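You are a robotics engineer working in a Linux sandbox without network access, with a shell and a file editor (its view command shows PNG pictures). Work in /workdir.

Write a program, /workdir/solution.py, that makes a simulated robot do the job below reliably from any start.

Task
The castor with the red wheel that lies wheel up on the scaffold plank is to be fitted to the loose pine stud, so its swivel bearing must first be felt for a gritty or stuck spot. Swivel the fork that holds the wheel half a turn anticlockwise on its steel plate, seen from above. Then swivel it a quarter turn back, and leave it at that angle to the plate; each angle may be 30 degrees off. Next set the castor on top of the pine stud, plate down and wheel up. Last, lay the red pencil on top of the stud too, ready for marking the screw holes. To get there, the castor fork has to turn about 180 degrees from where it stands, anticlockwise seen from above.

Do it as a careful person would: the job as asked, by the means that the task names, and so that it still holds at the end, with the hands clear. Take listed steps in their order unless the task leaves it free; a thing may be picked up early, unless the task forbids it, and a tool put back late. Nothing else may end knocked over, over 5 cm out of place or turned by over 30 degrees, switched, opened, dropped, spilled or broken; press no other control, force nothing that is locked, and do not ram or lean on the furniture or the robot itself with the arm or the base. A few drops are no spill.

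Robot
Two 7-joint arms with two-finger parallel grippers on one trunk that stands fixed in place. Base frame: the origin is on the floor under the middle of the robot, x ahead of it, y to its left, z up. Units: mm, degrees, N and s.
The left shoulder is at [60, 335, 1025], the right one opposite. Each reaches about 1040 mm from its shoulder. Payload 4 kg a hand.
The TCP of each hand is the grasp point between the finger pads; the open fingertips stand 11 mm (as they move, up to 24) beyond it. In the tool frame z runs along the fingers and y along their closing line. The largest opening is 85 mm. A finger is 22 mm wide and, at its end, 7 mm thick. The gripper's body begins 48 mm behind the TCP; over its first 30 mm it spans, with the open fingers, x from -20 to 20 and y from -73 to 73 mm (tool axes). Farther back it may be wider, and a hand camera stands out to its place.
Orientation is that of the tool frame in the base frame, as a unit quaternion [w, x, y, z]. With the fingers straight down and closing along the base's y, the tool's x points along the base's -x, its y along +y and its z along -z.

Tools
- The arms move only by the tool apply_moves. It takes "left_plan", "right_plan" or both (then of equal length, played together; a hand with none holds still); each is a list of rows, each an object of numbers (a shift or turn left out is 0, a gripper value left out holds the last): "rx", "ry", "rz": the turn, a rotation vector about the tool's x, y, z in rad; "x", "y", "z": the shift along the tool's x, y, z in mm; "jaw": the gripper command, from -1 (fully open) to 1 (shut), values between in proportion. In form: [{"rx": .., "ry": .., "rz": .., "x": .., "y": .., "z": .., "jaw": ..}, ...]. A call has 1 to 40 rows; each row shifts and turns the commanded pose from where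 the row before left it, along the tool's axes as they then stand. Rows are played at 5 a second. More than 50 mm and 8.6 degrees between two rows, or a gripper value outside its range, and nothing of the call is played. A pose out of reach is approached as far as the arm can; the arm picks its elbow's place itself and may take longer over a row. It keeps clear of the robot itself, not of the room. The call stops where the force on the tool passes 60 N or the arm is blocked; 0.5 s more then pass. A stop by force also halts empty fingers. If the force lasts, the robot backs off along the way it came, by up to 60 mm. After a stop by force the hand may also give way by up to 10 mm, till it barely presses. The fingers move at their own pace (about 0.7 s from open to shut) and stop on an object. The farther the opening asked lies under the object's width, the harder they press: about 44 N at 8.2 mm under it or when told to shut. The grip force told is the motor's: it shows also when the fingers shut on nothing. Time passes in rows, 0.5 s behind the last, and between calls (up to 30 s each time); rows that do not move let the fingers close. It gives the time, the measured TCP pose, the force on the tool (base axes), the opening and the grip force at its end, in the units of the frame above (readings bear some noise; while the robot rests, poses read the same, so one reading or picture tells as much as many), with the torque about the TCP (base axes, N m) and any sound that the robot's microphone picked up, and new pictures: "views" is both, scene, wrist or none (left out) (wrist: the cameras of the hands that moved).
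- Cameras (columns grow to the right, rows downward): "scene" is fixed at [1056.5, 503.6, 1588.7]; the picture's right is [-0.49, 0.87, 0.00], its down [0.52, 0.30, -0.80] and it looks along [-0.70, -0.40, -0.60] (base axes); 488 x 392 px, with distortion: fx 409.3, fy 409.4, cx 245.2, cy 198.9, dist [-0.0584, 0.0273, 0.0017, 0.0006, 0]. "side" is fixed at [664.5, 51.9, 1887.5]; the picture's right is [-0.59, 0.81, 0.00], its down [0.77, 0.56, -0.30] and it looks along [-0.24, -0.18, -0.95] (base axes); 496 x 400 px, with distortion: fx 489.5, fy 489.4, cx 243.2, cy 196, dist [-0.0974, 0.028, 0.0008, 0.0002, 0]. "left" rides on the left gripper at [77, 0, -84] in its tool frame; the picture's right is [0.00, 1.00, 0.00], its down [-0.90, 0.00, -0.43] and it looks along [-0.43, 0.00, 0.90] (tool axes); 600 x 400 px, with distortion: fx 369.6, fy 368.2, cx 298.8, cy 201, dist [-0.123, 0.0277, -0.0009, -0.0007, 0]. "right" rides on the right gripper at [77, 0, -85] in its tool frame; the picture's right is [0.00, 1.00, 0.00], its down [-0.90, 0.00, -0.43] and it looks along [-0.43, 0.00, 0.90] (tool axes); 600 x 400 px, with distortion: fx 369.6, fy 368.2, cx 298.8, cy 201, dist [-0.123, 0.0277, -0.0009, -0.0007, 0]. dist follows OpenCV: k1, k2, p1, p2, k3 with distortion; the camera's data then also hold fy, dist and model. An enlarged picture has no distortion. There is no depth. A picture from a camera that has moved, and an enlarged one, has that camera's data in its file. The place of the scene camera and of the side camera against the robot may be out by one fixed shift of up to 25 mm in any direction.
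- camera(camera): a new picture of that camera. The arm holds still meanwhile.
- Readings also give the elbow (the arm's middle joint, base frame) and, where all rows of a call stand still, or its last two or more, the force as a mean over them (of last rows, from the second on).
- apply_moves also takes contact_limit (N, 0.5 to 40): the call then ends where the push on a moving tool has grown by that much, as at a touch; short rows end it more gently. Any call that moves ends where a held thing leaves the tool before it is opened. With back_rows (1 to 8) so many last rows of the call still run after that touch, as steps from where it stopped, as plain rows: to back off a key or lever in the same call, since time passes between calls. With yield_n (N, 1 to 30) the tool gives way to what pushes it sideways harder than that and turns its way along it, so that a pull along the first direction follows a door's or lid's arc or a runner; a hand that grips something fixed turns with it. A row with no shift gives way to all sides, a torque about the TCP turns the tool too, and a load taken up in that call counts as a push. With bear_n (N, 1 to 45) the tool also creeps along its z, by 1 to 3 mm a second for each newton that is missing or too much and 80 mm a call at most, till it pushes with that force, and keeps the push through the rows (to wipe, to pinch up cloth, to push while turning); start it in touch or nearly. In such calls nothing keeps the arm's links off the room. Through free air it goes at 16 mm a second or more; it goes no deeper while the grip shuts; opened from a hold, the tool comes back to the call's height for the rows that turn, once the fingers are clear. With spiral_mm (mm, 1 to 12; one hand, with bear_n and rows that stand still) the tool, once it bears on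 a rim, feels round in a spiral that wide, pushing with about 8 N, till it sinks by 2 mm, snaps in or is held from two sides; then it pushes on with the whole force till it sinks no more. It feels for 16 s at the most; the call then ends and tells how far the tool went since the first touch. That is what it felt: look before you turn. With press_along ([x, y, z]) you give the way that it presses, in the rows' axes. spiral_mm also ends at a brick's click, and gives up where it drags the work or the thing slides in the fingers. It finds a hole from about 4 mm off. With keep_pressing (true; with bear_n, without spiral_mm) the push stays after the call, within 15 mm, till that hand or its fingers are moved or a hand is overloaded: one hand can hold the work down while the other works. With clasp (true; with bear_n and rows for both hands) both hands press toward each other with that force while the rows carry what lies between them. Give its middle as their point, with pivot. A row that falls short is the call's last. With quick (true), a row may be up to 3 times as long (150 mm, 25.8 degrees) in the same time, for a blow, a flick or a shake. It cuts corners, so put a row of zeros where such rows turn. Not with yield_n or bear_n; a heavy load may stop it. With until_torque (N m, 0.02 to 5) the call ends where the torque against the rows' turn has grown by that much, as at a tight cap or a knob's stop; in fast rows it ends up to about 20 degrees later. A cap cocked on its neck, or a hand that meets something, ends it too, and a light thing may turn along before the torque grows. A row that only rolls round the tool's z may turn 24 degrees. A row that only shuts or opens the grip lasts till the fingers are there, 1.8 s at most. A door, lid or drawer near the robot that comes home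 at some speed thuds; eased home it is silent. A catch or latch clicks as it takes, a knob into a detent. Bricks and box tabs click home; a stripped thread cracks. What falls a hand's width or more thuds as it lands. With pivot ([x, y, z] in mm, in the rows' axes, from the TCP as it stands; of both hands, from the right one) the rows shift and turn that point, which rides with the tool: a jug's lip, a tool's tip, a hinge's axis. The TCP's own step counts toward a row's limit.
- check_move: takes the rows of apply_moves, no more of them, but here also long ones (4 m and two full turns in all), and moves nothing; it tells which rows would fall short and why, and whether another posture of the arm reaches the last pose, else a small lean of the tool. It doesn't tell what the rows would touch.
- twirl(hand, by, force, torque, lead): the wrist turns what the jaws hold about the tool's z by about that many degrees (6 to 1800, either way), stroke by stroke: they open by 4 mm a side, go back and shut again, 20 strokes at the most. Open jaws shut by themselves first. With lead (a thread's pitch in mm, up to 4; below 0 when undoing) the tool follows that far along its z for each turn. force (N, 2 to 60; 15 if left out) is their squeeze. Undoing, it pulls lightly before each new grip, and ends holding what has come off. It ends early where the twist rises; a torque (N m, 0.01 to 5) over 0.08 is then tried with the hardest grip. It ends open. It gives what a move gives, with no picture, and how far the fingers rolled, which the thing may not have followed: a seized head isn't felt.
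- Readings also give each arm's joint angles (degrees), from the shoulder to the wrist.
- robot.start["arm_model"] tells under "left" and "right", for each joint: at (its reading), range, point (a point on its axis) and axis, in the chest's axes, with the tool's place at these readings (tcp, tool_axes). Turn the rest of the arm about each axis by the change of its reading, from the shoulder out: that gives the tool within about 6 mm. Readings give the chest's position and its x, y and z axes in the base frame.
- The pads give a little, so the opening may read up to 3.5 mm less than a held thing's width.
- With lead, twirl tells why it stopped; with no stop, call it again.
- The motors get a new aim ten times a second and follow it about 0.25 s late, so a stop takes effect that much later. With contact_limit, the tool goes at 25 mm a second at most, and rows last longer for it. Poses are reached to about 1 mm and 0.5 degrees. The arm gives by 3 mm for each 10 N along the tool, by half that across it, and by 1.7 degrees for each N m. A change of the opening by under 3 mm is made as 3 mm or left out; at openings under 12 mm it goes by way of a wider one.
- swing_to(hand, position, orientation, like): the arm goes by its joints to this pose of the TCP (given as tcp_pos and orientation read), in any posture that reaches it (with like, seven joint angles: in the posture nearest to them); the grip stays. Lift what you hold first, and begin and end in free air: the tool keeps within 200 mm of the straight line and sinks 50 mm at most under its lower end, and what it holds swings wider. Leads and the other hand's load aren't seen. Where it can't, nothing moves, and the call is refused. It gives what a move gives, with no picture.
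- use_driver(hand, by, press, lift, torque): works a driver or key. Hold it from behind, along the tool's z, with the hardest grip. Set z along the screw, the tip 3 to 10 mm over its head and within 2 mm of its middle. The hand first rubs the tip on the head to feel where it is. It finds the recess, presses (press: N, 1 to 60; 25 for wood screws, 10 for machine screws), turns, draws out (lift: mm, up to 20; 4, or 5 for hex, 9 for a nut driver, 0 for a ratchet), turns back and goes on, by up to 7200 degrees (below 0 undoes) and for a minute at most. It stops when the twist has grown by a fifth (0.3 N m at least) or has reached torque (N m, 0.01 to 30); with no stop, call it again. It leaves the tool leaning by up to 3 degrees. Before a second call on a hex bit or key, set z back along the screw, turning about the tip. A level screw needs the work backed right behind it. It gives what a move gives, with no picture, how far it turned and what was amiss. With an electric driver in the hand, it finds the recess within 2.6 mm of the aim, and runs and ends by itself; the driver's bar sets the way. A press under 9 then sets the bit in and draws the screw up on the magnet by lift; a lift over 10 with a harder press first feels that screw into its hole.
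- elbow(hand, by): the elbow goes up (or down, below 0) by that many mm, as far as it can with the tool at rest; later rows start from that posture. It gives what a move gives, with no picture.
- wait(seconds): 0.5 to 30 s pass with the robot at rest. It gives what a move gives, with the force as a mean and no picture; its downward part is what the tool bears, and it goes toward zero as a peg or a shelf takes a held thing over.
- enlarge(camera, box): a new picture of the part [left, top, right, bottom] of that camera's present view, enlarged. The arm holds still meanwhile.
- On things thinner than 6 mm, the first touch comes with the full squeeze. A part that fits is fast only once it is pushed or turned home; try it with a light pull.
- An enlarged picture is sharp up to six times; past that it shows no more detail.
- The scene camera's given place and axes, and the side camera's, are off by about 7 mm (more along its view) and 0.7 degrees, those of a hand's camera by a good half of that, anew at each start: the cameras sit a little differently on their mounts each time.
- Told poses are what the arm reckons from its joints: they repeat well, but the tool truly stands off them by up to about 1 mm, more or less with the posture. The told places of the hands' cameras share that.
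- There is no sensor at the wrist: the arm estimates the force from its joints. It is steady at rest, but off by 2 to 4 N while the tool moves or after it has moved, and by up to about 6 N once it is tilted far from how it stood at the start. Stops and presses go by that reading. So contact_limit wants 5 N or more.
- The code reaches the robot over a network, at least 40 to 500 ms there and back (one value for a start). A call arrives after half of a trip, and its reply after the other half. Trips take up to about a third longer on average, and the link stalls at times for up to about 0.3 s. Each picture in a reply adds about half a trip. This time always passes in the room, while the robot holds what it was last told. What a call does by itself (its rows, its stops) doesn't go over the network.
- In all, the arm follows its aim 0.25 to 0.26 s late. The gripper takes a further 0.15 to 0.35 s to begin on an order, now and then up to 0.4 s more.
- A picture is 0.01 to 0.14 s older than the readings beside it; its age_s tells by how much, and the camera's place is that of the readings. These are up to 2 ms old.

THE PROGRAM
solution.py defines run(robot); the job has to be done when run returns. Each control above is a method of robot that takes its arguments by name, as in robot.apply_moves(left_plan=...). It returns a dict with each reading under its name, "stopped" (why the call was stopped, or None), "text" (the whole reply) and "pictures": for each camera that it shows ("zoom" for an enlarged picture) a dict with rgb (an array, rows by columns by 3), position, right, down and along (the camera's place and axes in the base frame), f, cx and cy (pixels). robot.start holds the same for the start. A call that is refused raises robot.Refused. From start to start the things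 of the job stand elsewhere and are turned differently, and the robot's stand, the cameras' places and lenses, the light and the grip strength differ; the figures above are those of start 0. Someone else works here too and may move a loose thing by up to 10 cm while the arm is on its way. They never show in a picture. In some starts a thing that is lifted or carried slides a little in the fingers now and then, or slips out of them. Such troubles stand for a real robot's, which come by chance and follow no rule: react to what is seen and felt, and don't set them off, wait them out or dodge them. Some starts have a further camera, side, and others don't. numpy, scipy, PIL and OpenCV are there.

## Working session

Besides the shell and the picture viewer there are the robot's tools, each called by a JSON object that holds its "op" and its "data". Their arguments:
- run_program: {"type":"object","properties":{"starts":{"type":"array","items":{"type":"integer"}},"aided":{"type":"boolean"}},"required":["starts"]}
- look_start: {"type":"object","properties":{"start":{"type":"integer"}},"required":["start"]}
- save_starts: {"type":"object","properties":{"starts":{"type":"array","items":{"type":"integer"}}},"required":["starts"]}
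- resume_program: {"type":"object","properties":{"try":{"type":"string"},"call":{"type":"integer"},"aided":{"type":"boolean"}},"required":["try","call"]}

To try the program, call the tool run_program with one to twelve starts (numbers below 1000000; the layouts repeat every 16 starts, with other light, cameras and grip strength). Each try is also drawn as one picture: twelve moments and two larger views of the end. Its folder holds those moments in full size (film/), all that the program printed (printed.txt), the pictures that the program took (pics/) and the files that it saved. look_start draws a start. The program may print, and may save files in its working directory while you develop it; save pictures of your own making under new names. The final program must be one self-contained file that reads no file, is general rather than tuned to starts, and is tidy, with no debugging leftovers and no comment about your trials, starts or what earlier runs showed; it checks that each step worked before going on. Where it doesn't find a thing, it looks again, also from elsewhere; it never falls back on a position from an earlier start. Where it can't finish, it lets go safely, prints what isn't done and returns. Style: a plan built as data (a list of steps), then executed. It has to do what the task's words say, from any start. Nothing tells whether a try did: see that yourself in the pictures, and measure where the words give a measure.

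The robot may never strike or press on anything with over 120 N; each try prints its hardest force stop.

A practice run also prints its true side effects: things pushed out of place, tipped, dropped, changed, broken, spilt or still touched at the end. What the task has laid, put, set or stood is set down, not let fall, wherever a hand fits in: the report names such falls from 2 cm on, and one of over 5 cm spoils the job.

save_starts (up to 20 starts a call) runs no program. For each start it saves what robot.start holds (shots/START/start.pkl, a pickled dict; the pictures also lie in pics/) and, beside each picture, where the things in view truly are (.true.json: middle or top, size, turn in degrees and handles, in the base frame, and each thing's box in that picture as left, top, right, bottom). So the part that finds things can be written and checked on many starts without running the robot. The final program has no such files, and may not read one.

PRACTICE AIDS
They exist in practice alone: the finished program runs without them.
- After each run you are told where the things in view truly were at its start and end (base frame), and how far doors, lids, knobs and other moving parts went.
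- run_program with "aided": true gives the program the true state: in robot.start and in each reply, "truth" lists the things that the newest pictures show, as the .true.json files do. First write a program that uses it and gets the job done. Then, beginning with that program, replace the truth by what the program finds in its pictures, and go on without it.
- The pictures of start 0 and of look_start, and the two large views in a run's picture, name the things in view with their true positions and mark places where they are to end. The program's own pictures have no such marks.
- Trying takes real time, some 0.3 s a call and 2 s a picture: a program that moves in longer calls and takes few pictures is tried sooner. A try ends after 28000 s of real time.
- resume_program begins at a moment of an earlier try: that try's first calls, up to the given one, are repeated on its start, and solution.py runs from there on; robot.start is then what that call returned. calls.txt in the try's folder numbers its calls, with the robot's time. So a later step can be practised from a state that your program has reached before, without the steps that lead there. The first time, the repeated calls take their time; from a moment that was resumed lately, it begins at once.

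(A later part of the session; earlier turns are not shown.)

View /tmp/all_scene.png

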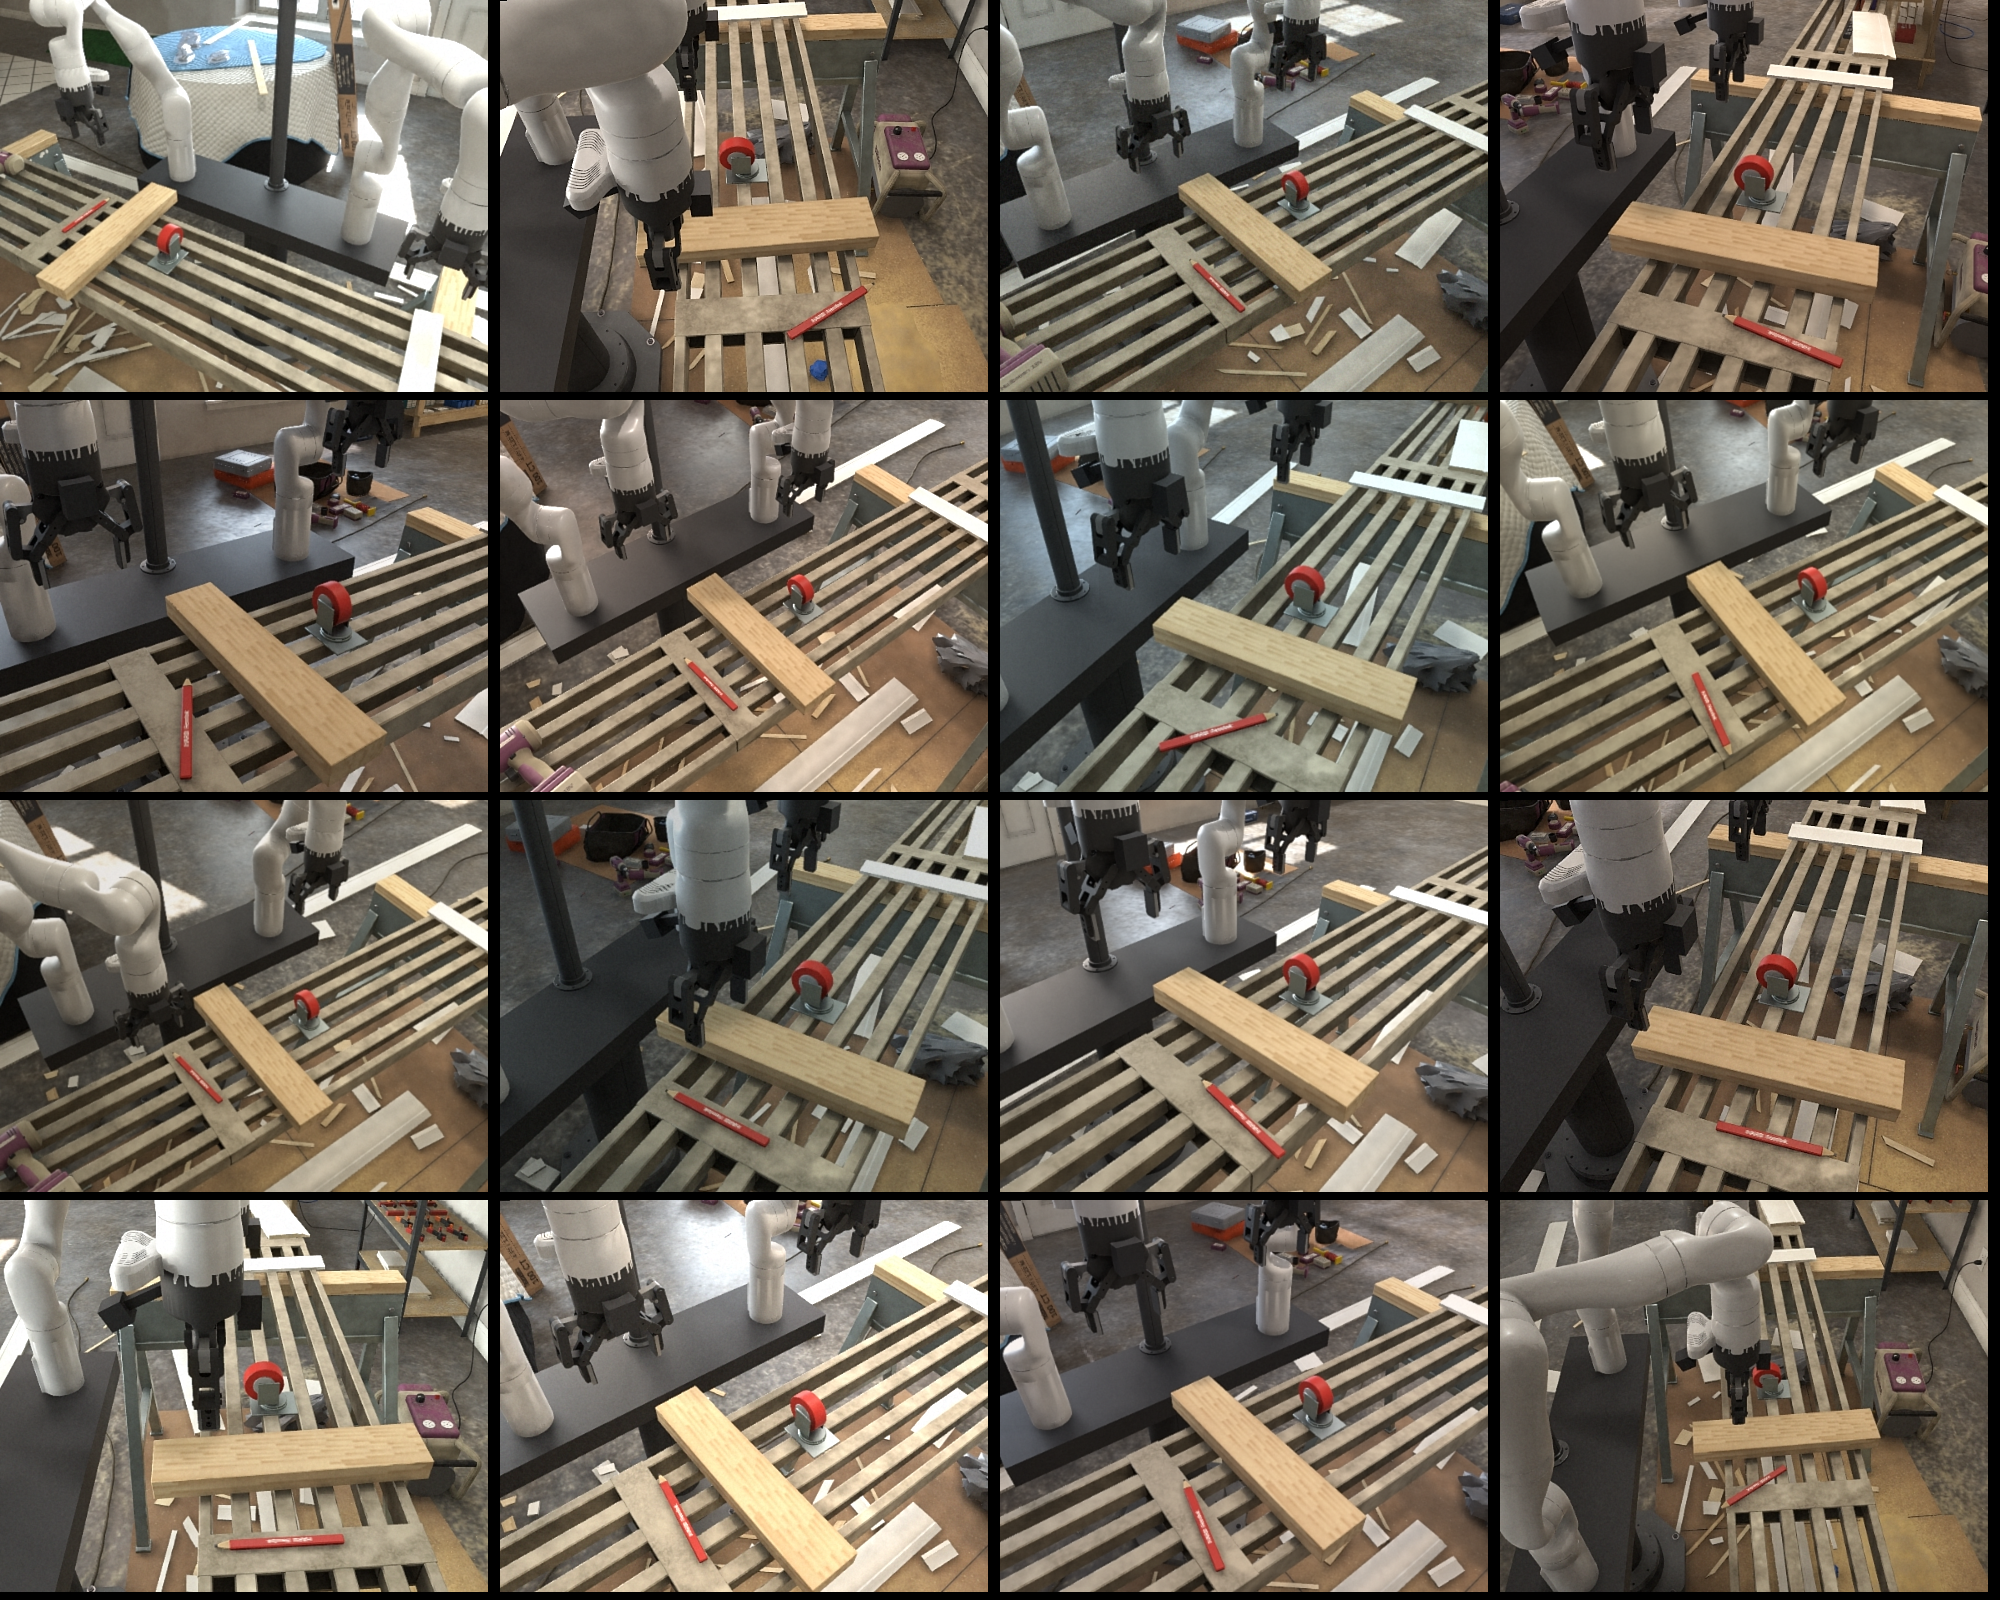

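View /tmp/all_side.png

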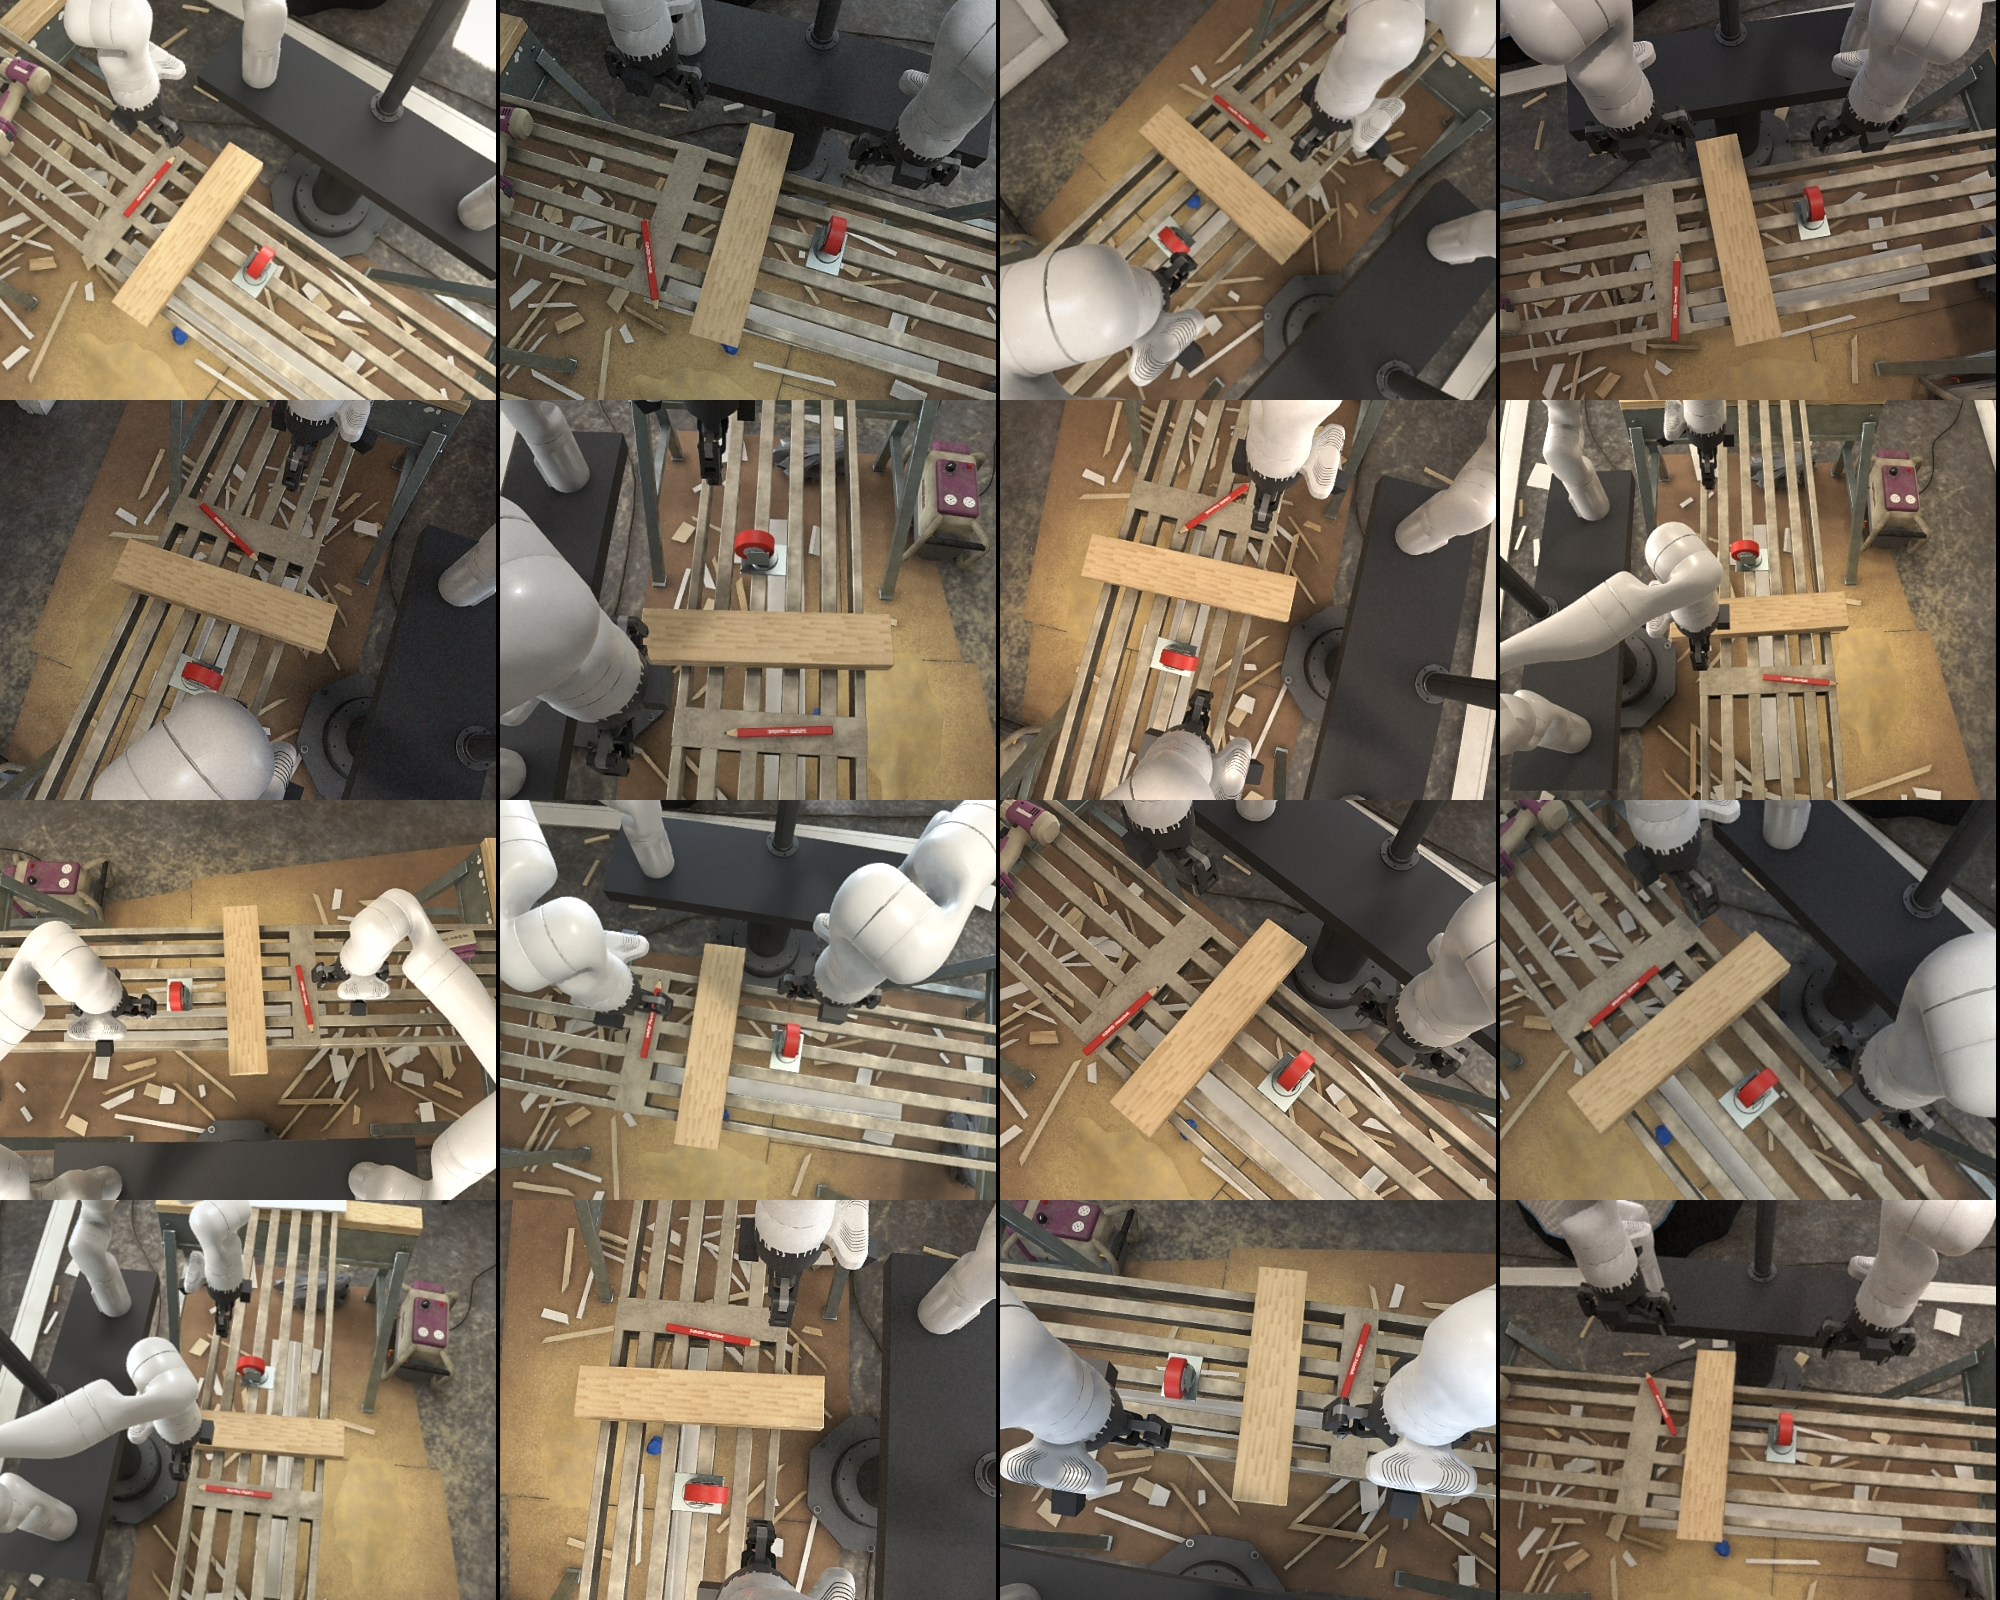

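```bash
cd /workdir; python3 - <<'E'
from PIL import Image
W=Image.new('RGB',(4*600,3*400))
for i,s in enumerate([1,3,4,6,9,15]):
    for j,name in enumerate(['right','left']):
        im=Image.open(f'/workdir/shots/{s}/pics/000_{name}.png'); W.paste(im,(((i%2)*2+j)*600,(i//2)*400))
W.resize((1800,900)).save(f'/tmp/all_w.png')
E
```

```text
(no output)
```

View /tmp/all_w.png

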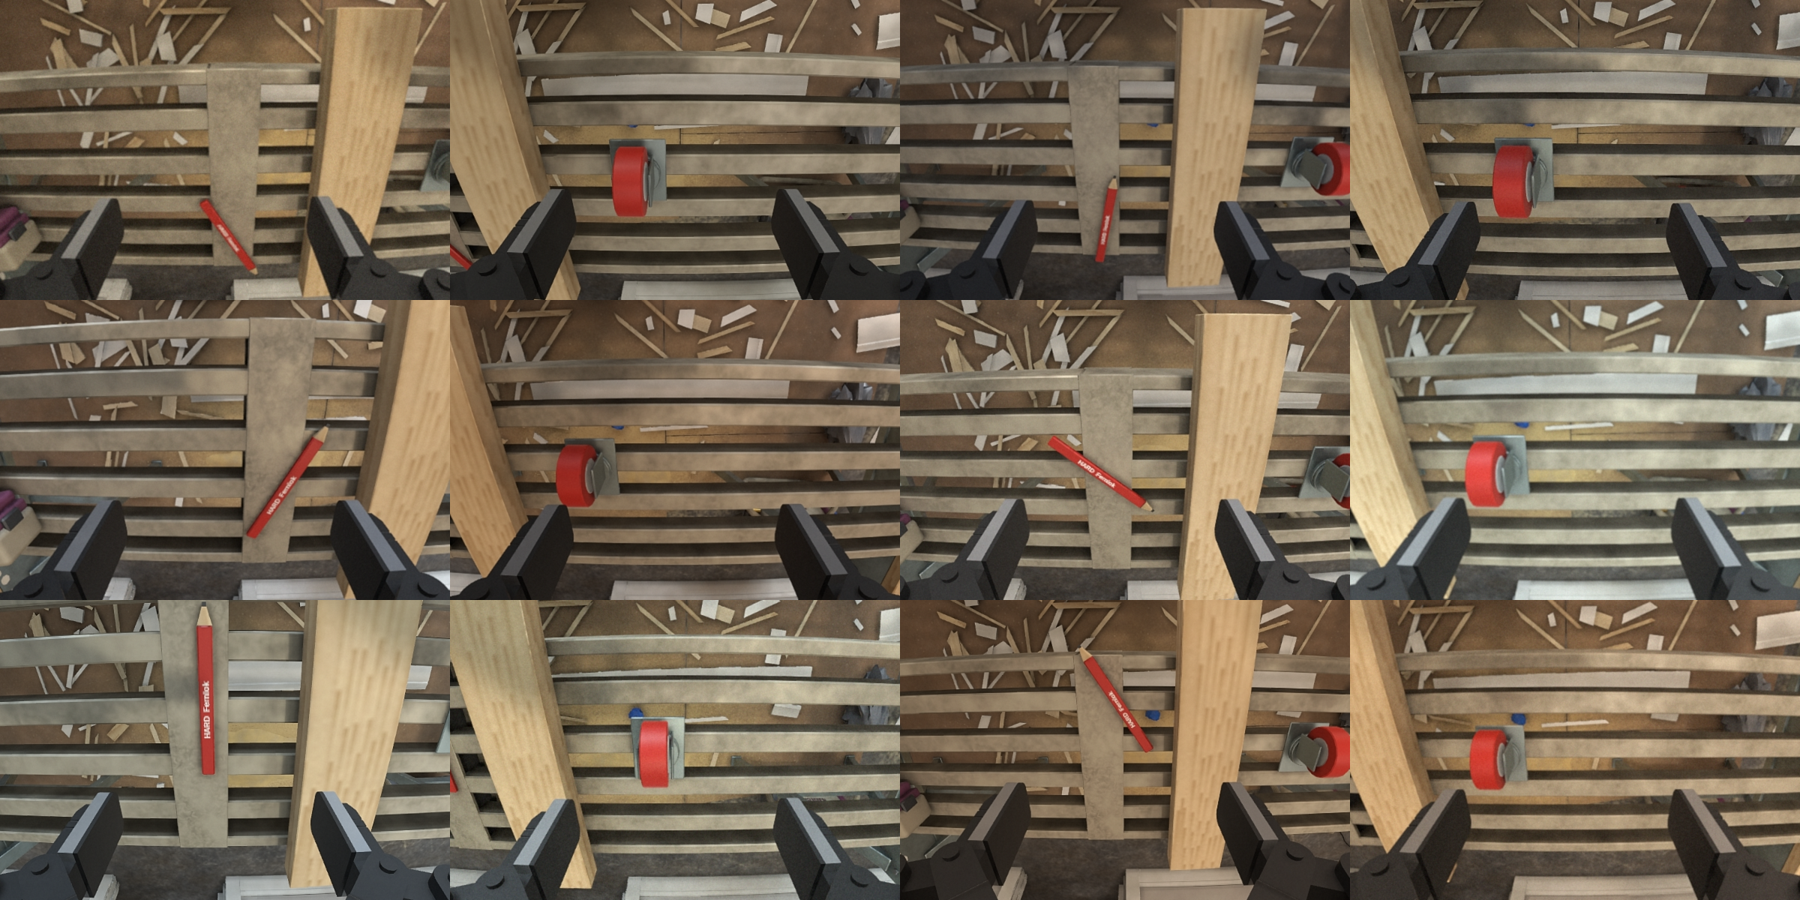

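```bash
mkdir -p /workdir/dev; cd /workdir; cat > dev/base.py <<'E'
import numpy as np, cv2, pickle
from scipy.spatial.transform import Rotation as Rot

def quat_R(q):
    return Rot.from_quat([q[1],q[2],q[3],q[0]]).as_matrix()
def Rz(a): return Rot.from_euler('z',a,degrees=True).as_matrix()
DOWN=np.diag([-1.,1,-1])
def down(yaw,lean=0.):
    return Rz(yaw)@DOWN@Rot.from_euler('y',lean,degrees=True).as_matrix()

class Bot:
    def __init__(s,robot):
        s.r=robot; s.last=dict(robot.start); s.n=0
    def take(s,rep):
        s.last.update(rep); return rep
    def pose(s,h):
        return np.array(s.last[h+'_tcp_pos'],float),quat_R(s.last[h+'_orientation'])
    def rows(s,h,poses,step=45,turn=8,jaw=None):
        p,R=s.pose(h); out=[]
        for q,Q in poses:
            q=np.array(q,float)
            rv=Rot.from_matrix(R.T@Q).as_rotvec()
            n=max(1,int(np.ceil(np.linalg.norm(q-p)/step)),int(np.ceil(np.degrees(np.linalg.norm(rv))/turn)))
            d=(q-p)/n
            for i in range(n):
                t=R.T@d
                row=dict(x=t[0],y=t[1],z=t[2],rx=rv[0]/n,ry=rv[1]/n,rz=rv[2]/n)
                row={k:float(v) for k,v in row.items()}
                if jaw is not None: row['jaw']=jaw
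                out.append(row)
                R=R@Rot.from_rotvec(rv/n).as_matrix()
            p=q
        return out
    def go(s,h,poses,step=45,turn=8,jaw=None,**kw):
        rows=s.rows(h,poses,step,turn,jaw)
        for i in range(0,len(rows),40):
            rep=s.take(s.r.apply_moves(**{h+'_plan':rows[i:i+40]},**kw))
            if rep['stopped']: break
        s.show(h,rep)
        return rep
    def show(s,h,rep):
        print(h,'t',rep['time'],'pos',rep[h+'_tcp_pos'],'F',rep[h+'_force'],'T',rep[h+'_wrist_torque'],'w',rep[h+'_width'],rep[h+'_finger_force'],'q',rep[h+'_joint angles'],'stop',rep['stopped'])
    def jaw(s,h,w,n=1):
        rep=s.take(s.r.apply_moves(**{h+'_plan':[dict(jaw=float(1-2*w/85))]*n})); s.show(h,rep); return rep
def truth(rep):
    t=rep.get('truth')
    return {x['name']:x for x in t} if isinstance(t,list) else t
E
cat > dev/p1.py <<'E'
def run(robot):
    b=Bot(robot)
    print(type(robot.start.get('truth')), robot.start.get('truth'))
    c=np.array([520,80,890.])
    b.go('right',[((420,-300,1100),down(0))])
    for yaw,lean,dist in [(0,0,110),(0,25,110),(-60,0,110),(-90,-25,110),(-90,-45,110),(0,-40,110),(60,-20,110)]:
        R=down(yaw,lean)
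        p=c-R[:,2]*dist
        rep=b.go('left',[(p,R)],views='wrist')
        print(rep['text'])
        z=robot.enlarge(camera='left',box=[180,120,420,320])
        print(z['text'], {k:v for k,v in z['pictures']['zoom'].items() if k!='rgb'}, z['pictures']['zoom']['rgb'].shape)
E
cat dev/base.py dev/p1.py > solution.py
```

```text
(no output)
```

{"op": "run_program", "data": {"starts": [9], "aided": true}}

```text
start 9: the program ran to its end; ended at 16 s after 15 calls; force stops 0; side effects: none; picture: runs/002_start9/film.png
truly, at the start (base frame, mm): castor fork middle [514.0, 80.0, 886.0], turned to -0.0 degrees (shut 0.0, open 360.0); swivel castor middle [520.0, 80.0, 864.0], turned 180.0 degrees; pine stud middle [530.0, -80.0, 879.0], turned -178.0 degrees; carpenter pencil middle [497.0, -220.0, 864.0], turned 180.0 degrees; castor wheel middle [502.0, 80.0, 912.0], turned to -0.0 degrees (shut 0.0, open 360.0); battery pack middle [626.0, -596.0, 896.0], turned -80.0 degrees; impact driver middle [517.0, -626.0, 891.0], turned -80.0 degrees
truly, at the end (base frame, mm): castor fork middle [514.0, 80.0, 886.0], turned to -0.0 degrees (shut 0.0, open 360.0); swivel castor middle [520.0, 80.0, 864.0], turned 180.0 degrees; pine stud middle [530.0, -80.0, 879.0], turned -178.0 degrees; carpenter pencil middle [497.0, -220.0, 864.0], turned 180.0 degrees; castor wheel middle [502.0, 80.0, 912.0], turned to -0.0 degrees (shut 0.0, open 360.0); impact driver middle [517.0, -626.0, 891.0], turned -80.0 degrees; battery pack middle [626.0, -596.0, 896.0], turned -80.0 degrees
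truly, parts that move: castor fork turns from 0 (shut) to 360 (open) degrees: -0 at the start, -0 to -0 on the way, -0 at the end; castor wheel turns from 0 (shut) to 360 (open) degrees: -0 at the start, -0 to -0 on the way, -0 at the end
3  , -0.6217, -0.7724]), 'f': 710.8, 'cx': 297.3, 'cy': 159.2, 'age_s': 0.024} (396, 600, 3)
left t 13.4 pos [449.3, 79.9, 975.1] F [0.8, 1.1, 0.3] T [-0.13, 0.02, -0.13] w 85.3 0.0 q [-2.3, 40.1, -83.6, 121.1, 85.6, 78.2, 61.9] stop None
time: 13.4
left_tcp_pos: [449.3, 79.9, 975.1]
left_orientation: [0.344, 0.003, 0.939, 0.001]
left_force: [0.8, 1.1, 0.3]
left_wrist_torque: [-0.13, 0.02, -0.13]
left_width: 85.3
left_finger_force: 0.0
left_joint angles: [-2.3, 40.1, -83.6, 121.1, 85.6, 78.2, 61.9]
left_elbow: [325.1, 352.0, 1350.9]
right_tcp_pos: [420.1, -300.1, 1100.1]
right_orientation: [-0.001, -0.002, 1.0, 0.0]
right_force: [1.1, -0.5, 1.8]
right_wrist_torque: [0.04, 0.19, 0.18]
right_width: 85.3
right_finger_force: 0.0
right_joint angles: [-41.5, 13.2, -57.9, 88.0, 11.1, 85.1, 163.4]
right_elbow: [122.0, -396.0, 1436.0]
left joints allow a turn about the tool's z of: [110.0, -240.0]
chest position: [-0.0, -0.0, 1024.6]
chest axes: [[1.0, 0.0, 0.0], [0.0, 1.0, 0.0], [0.0, 0.0, 1.0]]
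1.92 times; it has an f, cx and cy of its own {'position': array([336.9,  80.5, 990.2]), 'right': array([ 3.8e-03,  1.0e+00, -5.0e-04]), 'down': array([ 0.4131, -0.001 ,  0.9107]), 'along': array([ 0.9107, -0.0037, -0.4131]), 'f': 710.8, 'cx': 297.3, 'cy': 159.2, 'age_s': 0.029} (396, 600, 3)
left t 15.9 pos [500.8, 47.3, 993.1] F [-1.0, 0.5, 0.0] T [-0.12, -0.15, -0.02] w 85.3 0.0 q [14.3, 50.1, -67.2, 70.2, 59.1, 100.6, 45.9] stop None
time: 15.9
left_tcp_pos: [500.8, 47.3, 993.1]
left_orientation: [0.148, -0.495, 0.852, 0.088]
left_force: [-1.0, 0.5, 0.0]
left_wrist_torque: [-0.12, -0.15, -0.02]
left_width: 85.3
left_finger_force: 0.0
left_joint angles: [14.3, 50.1, -67.2, 70.2, 59.1, 100.6, 45.9]
left_elbow: [371.0, 260.1, 1298.9]
right_tcp_pos: [420.1, -300.1, 1100.2]
right_orientation: [0.0, -0.001, 1.0, 0.0]
right_force: [0.9, -0.4, 2.1]
right_wrist_torque: [0.01, 0.15, 0.12]
right_width: 85.3
right_finger_force: 0.0
right_joint angles: [-41.6, 13.1, -58.0, 88.0, 11.1, 85.0, 163.5]
right_elbow: [122.0, -396.0, 1436.0]
left joints allow a turn about the tool's z of: [130.0, -240.0]
chest position: [-0.0, -0.0, 1024.6]
chest axes: [[1.0, 0.0, 0.0], [0.0, 1.0, 0.0], [0.0, 0.0, 1.0]]
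1.92 times; it has an f, cx and cy of its own {'position': array([ 451.8,  -40. , 1046.6]), 'right': array([-0.8692,  0.4946,  0.0026]), 'down': array([0.3494, 0.6102, 0.711 ]), 'along': array([ 0.35  ,  0.6189, -0.7032]), 'f': 710.8, 'cx': 297.3, 'cy': 159.2, 'age_s': 0.033} (396, 600, 3)
```

```bash
cd /workdir; ls runs/002_start9 runs/002_start9/pics; head -c 1500 runs/002_start9/printed.txt; cat runs/002_start9/calls.txt | cut -c1-200; cat > dev/mont.py <<'E'
import sys
from PIL import Image
out=sys.argv[1]; n=int(sys.argv[2]); fs=sys.argv[3:]
ims=[Image.open(f).convert('RGB') for f in fs]
w=max(i.width for i in ims); h=max(i.height for i in ims)
W=Image.new('RGB',(n*w,((len(ims)+n-1)//n)*h))
for k,i in enumerate(ims): W.paste(i,((k%n)*w,(k//n)*h))
W.save(out)
E
python3 dev/mont.py /tmp/m.png 3 runs/002_start9/pics/*zoom*.png
```

```text
runs/002_start9:
calls.txt
film
film.png
pics
printed.txt
solution.py

runs/002_start9/pics:
000_left.json
000_left.png
000_right.json
000_right.png
000_scene.json
000_scene.png
000_side.json
000_side.png
002_left.json
002_left.png
003_zoom.json
003_zoom.png
004_left.json
004_left.png
006_zoom.json
006_zoom.png
007_left.json
007_left.png
008_zoom.json
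008_zoom.png
009_left.json
009_left.png
010_zoom.json
010_zoom.png
011_left.json
011_left.png
013_zoom.json
013_zoom.png
014_left.json
014_left.png
015_zoom.json
015_zoom.png
016_left.json
016_left.png
018_zoom.json
018_zoom.png
<class 'list'> [{'name': 'castor fork', 'centre': [514.0, 80.0, 886.0], 'moves': 'turns', 'axis': [0.0, 0.0, 1.0], 'pivot': [520.0, 80.0, 871.0], 'now': -0.0, 'shut_open': [0.0, 360.0]}, {'name': 'swivel castor', 'centre': [520.0, 80.0, 864.0], 'size': [84.0, 64.0, 10.0], 'yaw': 180.0, 'tilt': 0, 'foot_top_z': [859.0, 869.0]}, {'name': 'pine stud', 'centre': [530.0, -80.0, 879.0], 'size': [420.0, 89.0, 38.0], 'yaw': -178.0, 'tilt': 0, 'foot_top_z': [860.0, 898.0]}, {'name': 'carpenter pencil', 'centre': [497.0, -220.0, 864.0], 'size': [175.0, 14.0, 7.0], 'yaw': 180.0, 'tilt': 0, 'foot_top_z': [860.0, 867.0]}, {'name': 'castor wheel', 'centre': [502.0, 80.0, 912.0], 'moves': 'turns', 'axis': [0.0, -1.0, 0.0], 'pivot': [502.0, 80.0, 912.0], 'now': -0.0, 'shut_open': [0.0, 360.0]}, {'name': 'battery pack', 'centre': [626.0, -596.0, 896.0], 'size': [112.0, 74.0, 56.0], 'yaw': -80.0, 'tilt': 87, 'foot_top_z': [857.0, 935.0]}, {'name': 'impact driver', 'centre': [517.0, -626.0, 891.0], 'size': [112.0, 60.0, 169.0], 'yaw': -80.0, 'tilt': 87, 'foot_top_z': [856.0, 925.0]}]
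right t 1.2 pos [420.1, -300.0, 1100.0] F [1.2, 0.8, 1.1] T [0.0, 0.26, 0.16] w 85.3 0.1 q [-42.0, 12.9, -58.0, 88.2, 10.9, 84.7, 163.7] stop None
left t 2.4 pos [520.6, 80.4, 1000.3] F [-1.4, -1.1, 1.5] T [0.08, -0.24, -0.06] w 85.3 0.2 q [15.9, 33.3, -22.2, 71.8, 12.2, 77.3, 142.5] stop None
time: 2.4
left_tcp_pos: [520.6, 80.4, 1000.3]
left_orientation: [-0.001, 0.001, 1.0, 0.0]
left_force: [-1.4, -1.1, 1.5]
lef1 1.2 s apply_moves
2 2.4 s apply_moves
3 2.5 s enlarge
4 5.0 s apply_moves
5 5.1 s enlarge
6 7.9 s apply_moves
7 8.0 s enlarge
8 9.6 s apply_moves
9 9.7 s enlarge
10 10.5 s apply_moves
11 10.6 s enlarge
12 13.4 s apply_moves
13 13.5 s enlarge
14 15.9 s apply_moves
15 16.0 s enlarge
```

View /tmp/m.png

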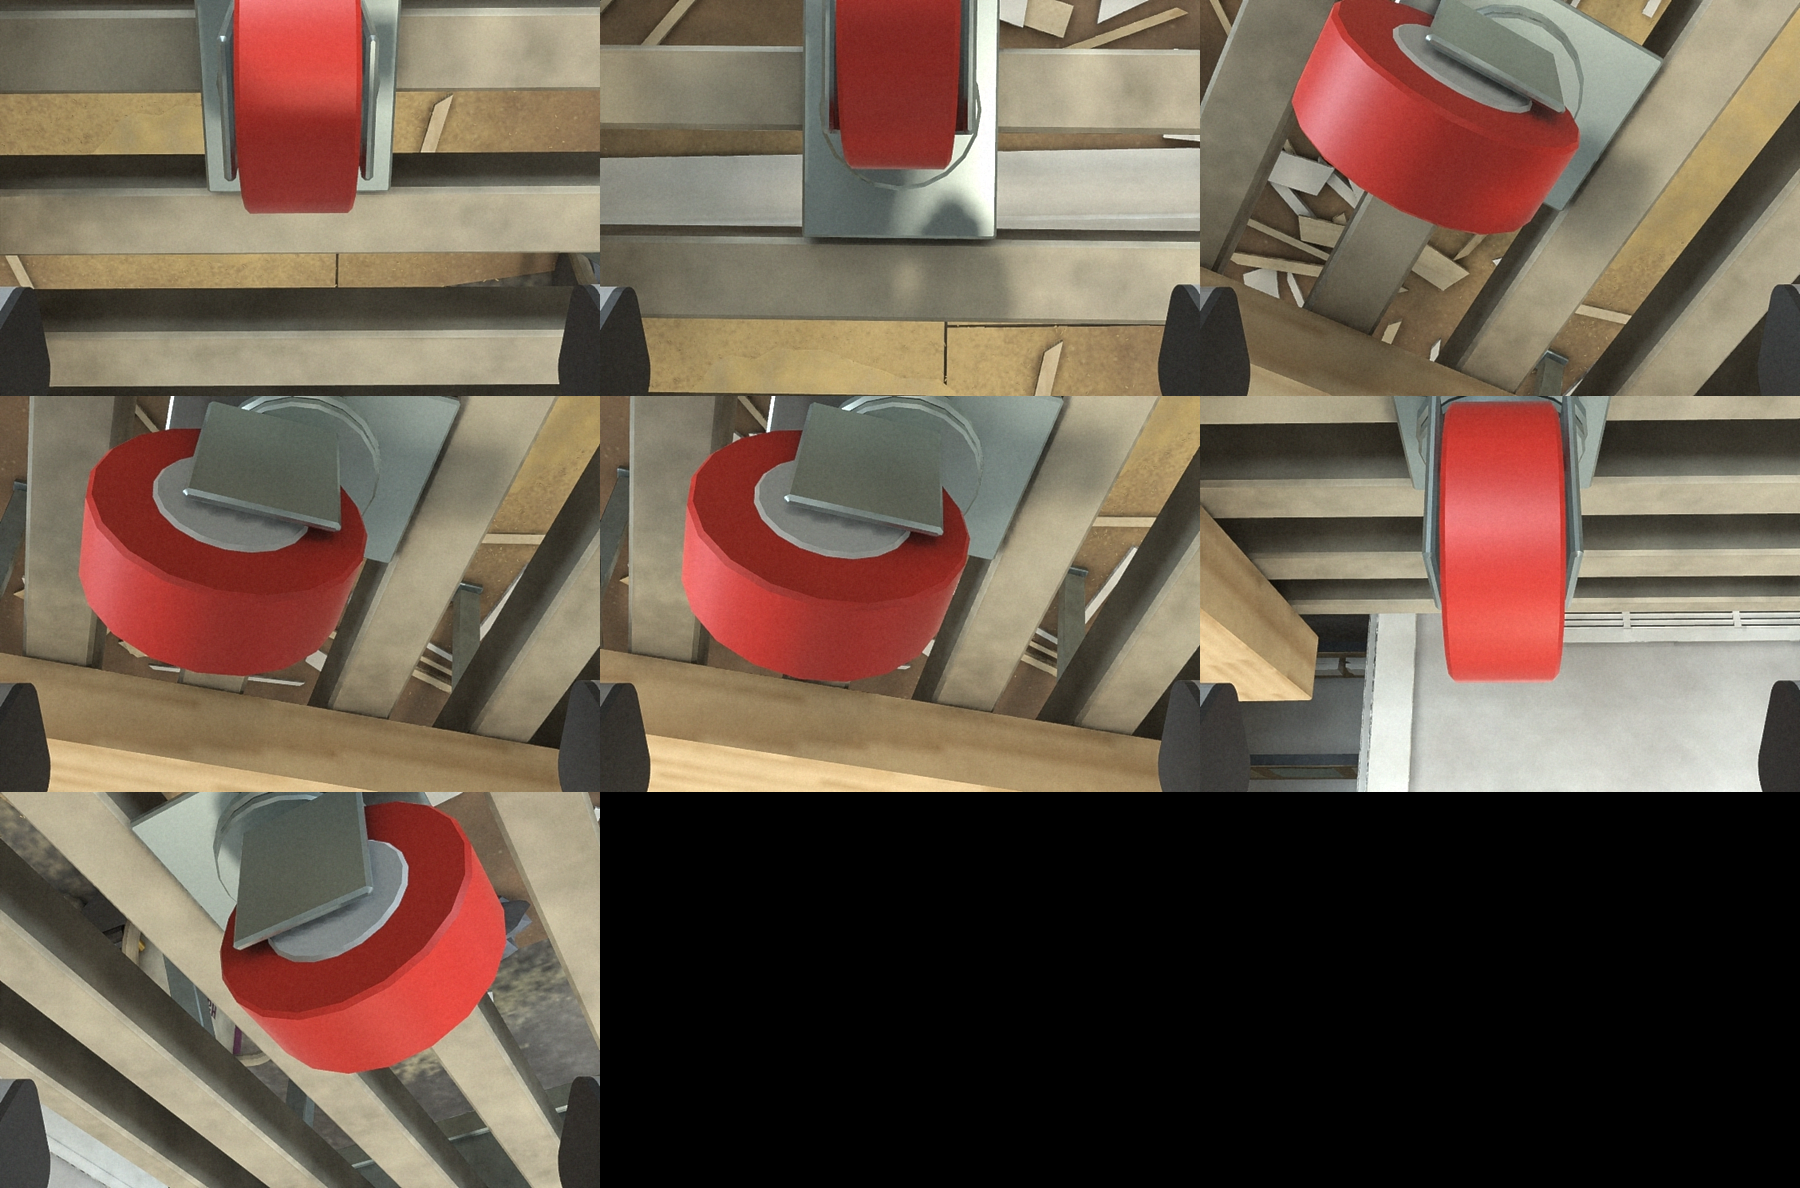

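```bash
cd /workdir; grep -E "^left t|allow" runs/002_start9/printed.txt; cat runs/002_start9/pics/003_zoom.json; echo; cat runs/002_start9/pics/002_left.json; python3 dev/mont.py /tmp/m.png 3 runs/002_start9/pics/0{02,04,07,09,14,16}_left.png
```

```text
left t 2.4 pos [520.6, 80.4, 1000.3] F [-1.4, -1.1, 1.5] T [0.08, -0.24, -0.06] w 85.3 0.2 q [15.9, 33.3, -22.2, 71.8, 12.2, 77.3, 142.5] stop None
left joints allow a turn about the tool's z of: [60.0, -360.0]
left t 5.0 pos [564.6, 81.8, 989.9] F [-1.1, -3.3, 1.0] T [0.34, -0.27, -0.15] w 85.3 0.0 q [16.4, 61.0, -26.7, 23.9, 10.7, 117.7, 148.5] stop None
left joints allow a turn about the tool's z of: [0.0, 0.0]
left t 7.9 pos [521.1, 79.3, 1001.0] F [0.8, -1.7, 0.5] T [0.17, 0.13, -0.04] w 85.3 0.1 q [-3.3, 55.2, -82.8, 68.8, 54.3, 97.5, 175.3] stop None
left joints allow a turn about the tool's z of: [0.0, -360.0]
left t 9.6 pos [519.4, 103.5, 994.0] F [-1.3, -0.3, 1.0] T [0.0, -0.2, 0.13] w 85.3 0.0 q [-8.0, 81.8, -129.4, 82.7, 84.2, 117.3, 175.0] stop None
left joints allow a turn about the tool's z of: [0.0, -360.0]
left t 10.5 pos [518.5, 105.9, 992.7] F [-1.7, -1.7, 0.6] T [0.3, -0.26, 0.09] w 85.3 0.0 q [-8.6, 83.1, -131.2, 84.2, 84.8, 117.5, 175.2] stop None
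left joints allow a turn about the tool's z of: [0.0, -360.0]
left t 13.4 pos [449.3, 79.9, 975.1] F [0.8, 1.1, 0.3] T [-0.13, 0.02, -0.13] w 85.3 0.0 q [-2.3, 40.1, -83.6, 121.1, 85.6, 78.2, 61.9] stop None
left joints allow a turn about the tool's z of: [110.0, -240.0]
left t 15.9 pos [500.8, 47.3, 993.1] F [-1.0, 0.5, 0.0] T [-0.12, -0.15, -0.02] w 85.3 0.0 q [14.3, 50.1, -67.2, 70.2, 59.1, 100.6, 45.9] stop None
left joints allow a turn about the tool's z of: [130.0, -240.0]
{"position": [444.5, 80.9, 1084.4], "right": [0.0008, 1.0, 0.0001], "down": [0.9029, -0.0007, 0.4297], "along": [0.4297, -0.0002, -0.9029], "f": 710.8, "cx": 297.3, "cy": 159.2, "age_s": 0.029}
{"position": [444.8, 80.8, 1084.9], "right": [0.0004, 1.0, -0.0003], "down": [0.9029, -0.0002, 0.4298], "along": [0.4298, -0.0003, -0.9029], "f": 369.6, "cx": 298.8, "cy": 201.0, "fy": 368.2, "dist": [-0.123, 0.0277, -0.0009, -0.0007, 0], "model": "radial", "age_s": 0.043}
```

View /tmp/m.png

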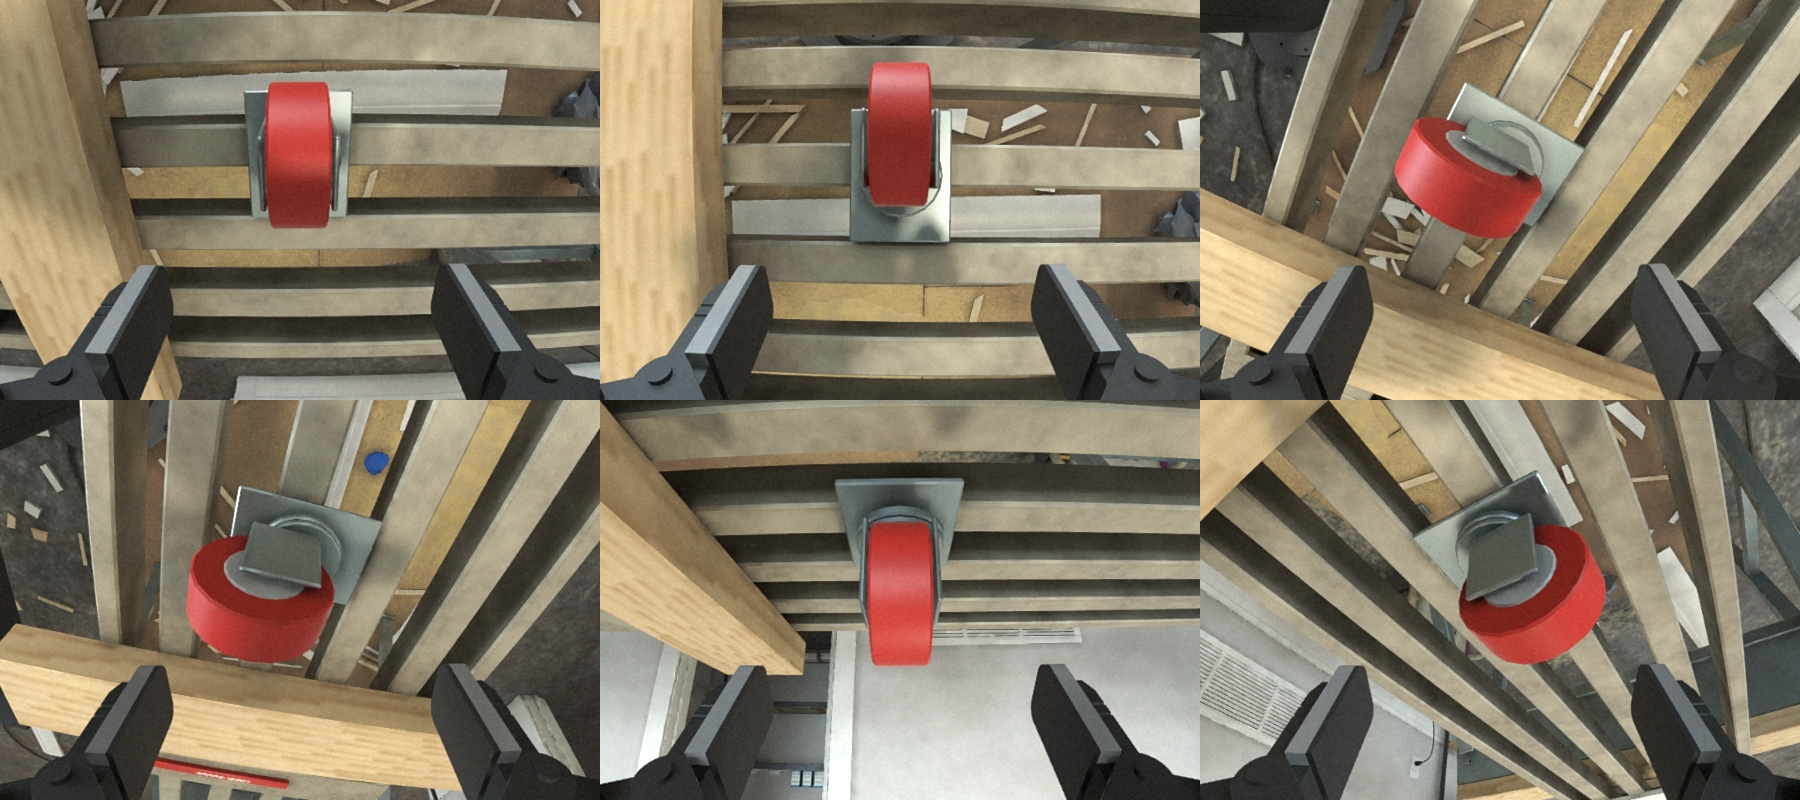

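```bash
cd /workdir; cat > dev/p2.py <<'E'
def st(rep,tag):
    t=truth(rep)
    if 'swivel castor' in t:
        print('  >>',tag,'plate',t['swivel castor']['centre'],t['swivel castor']['yaw'],t['swivel castor']['tilt'],'fork',t['castor fork']['now'],'wheel',t['castor wheel']['now'])
def run(robot):
    b=Bot(robot)
    T=truth(robot.start)
    c=np.array(T['castor fork']['pivot'])
    b.go('right',[((420,-350,1100),down(0))])
    rep=b.go('left',[((c[0],c[1],1010),down(0))],views='wrist'); st(rep,'above')
    T=truth(rep); c=np.array(T['castor fork']['pivot'])
    rep=b.go('left',[((c[0],c[1],912),down(0))],step=20,jaw=-0.6,views='wrist'); st(rep,'down')
    b.jaw('left',30,3)
    st(robot.camera(camera='left'),'grip')
    for a0,a1 in [(0,60),(60,120),(120,180),(180,90)]:
        rep=b.go('left',[((c[0],c[1],912),down(a)) for a in np.linspace(a0,a1,13)[1:]],views='wrist'); st(rep,a1)
    b.jaw('left',70,3)
    rep=b.go('left',[((c[0],c[1],1010),down(90))],views='wrist'); st(rep,'end')
E
cat dev/base.py dev/p2.py > solution.py
```

```text
(no output)
```

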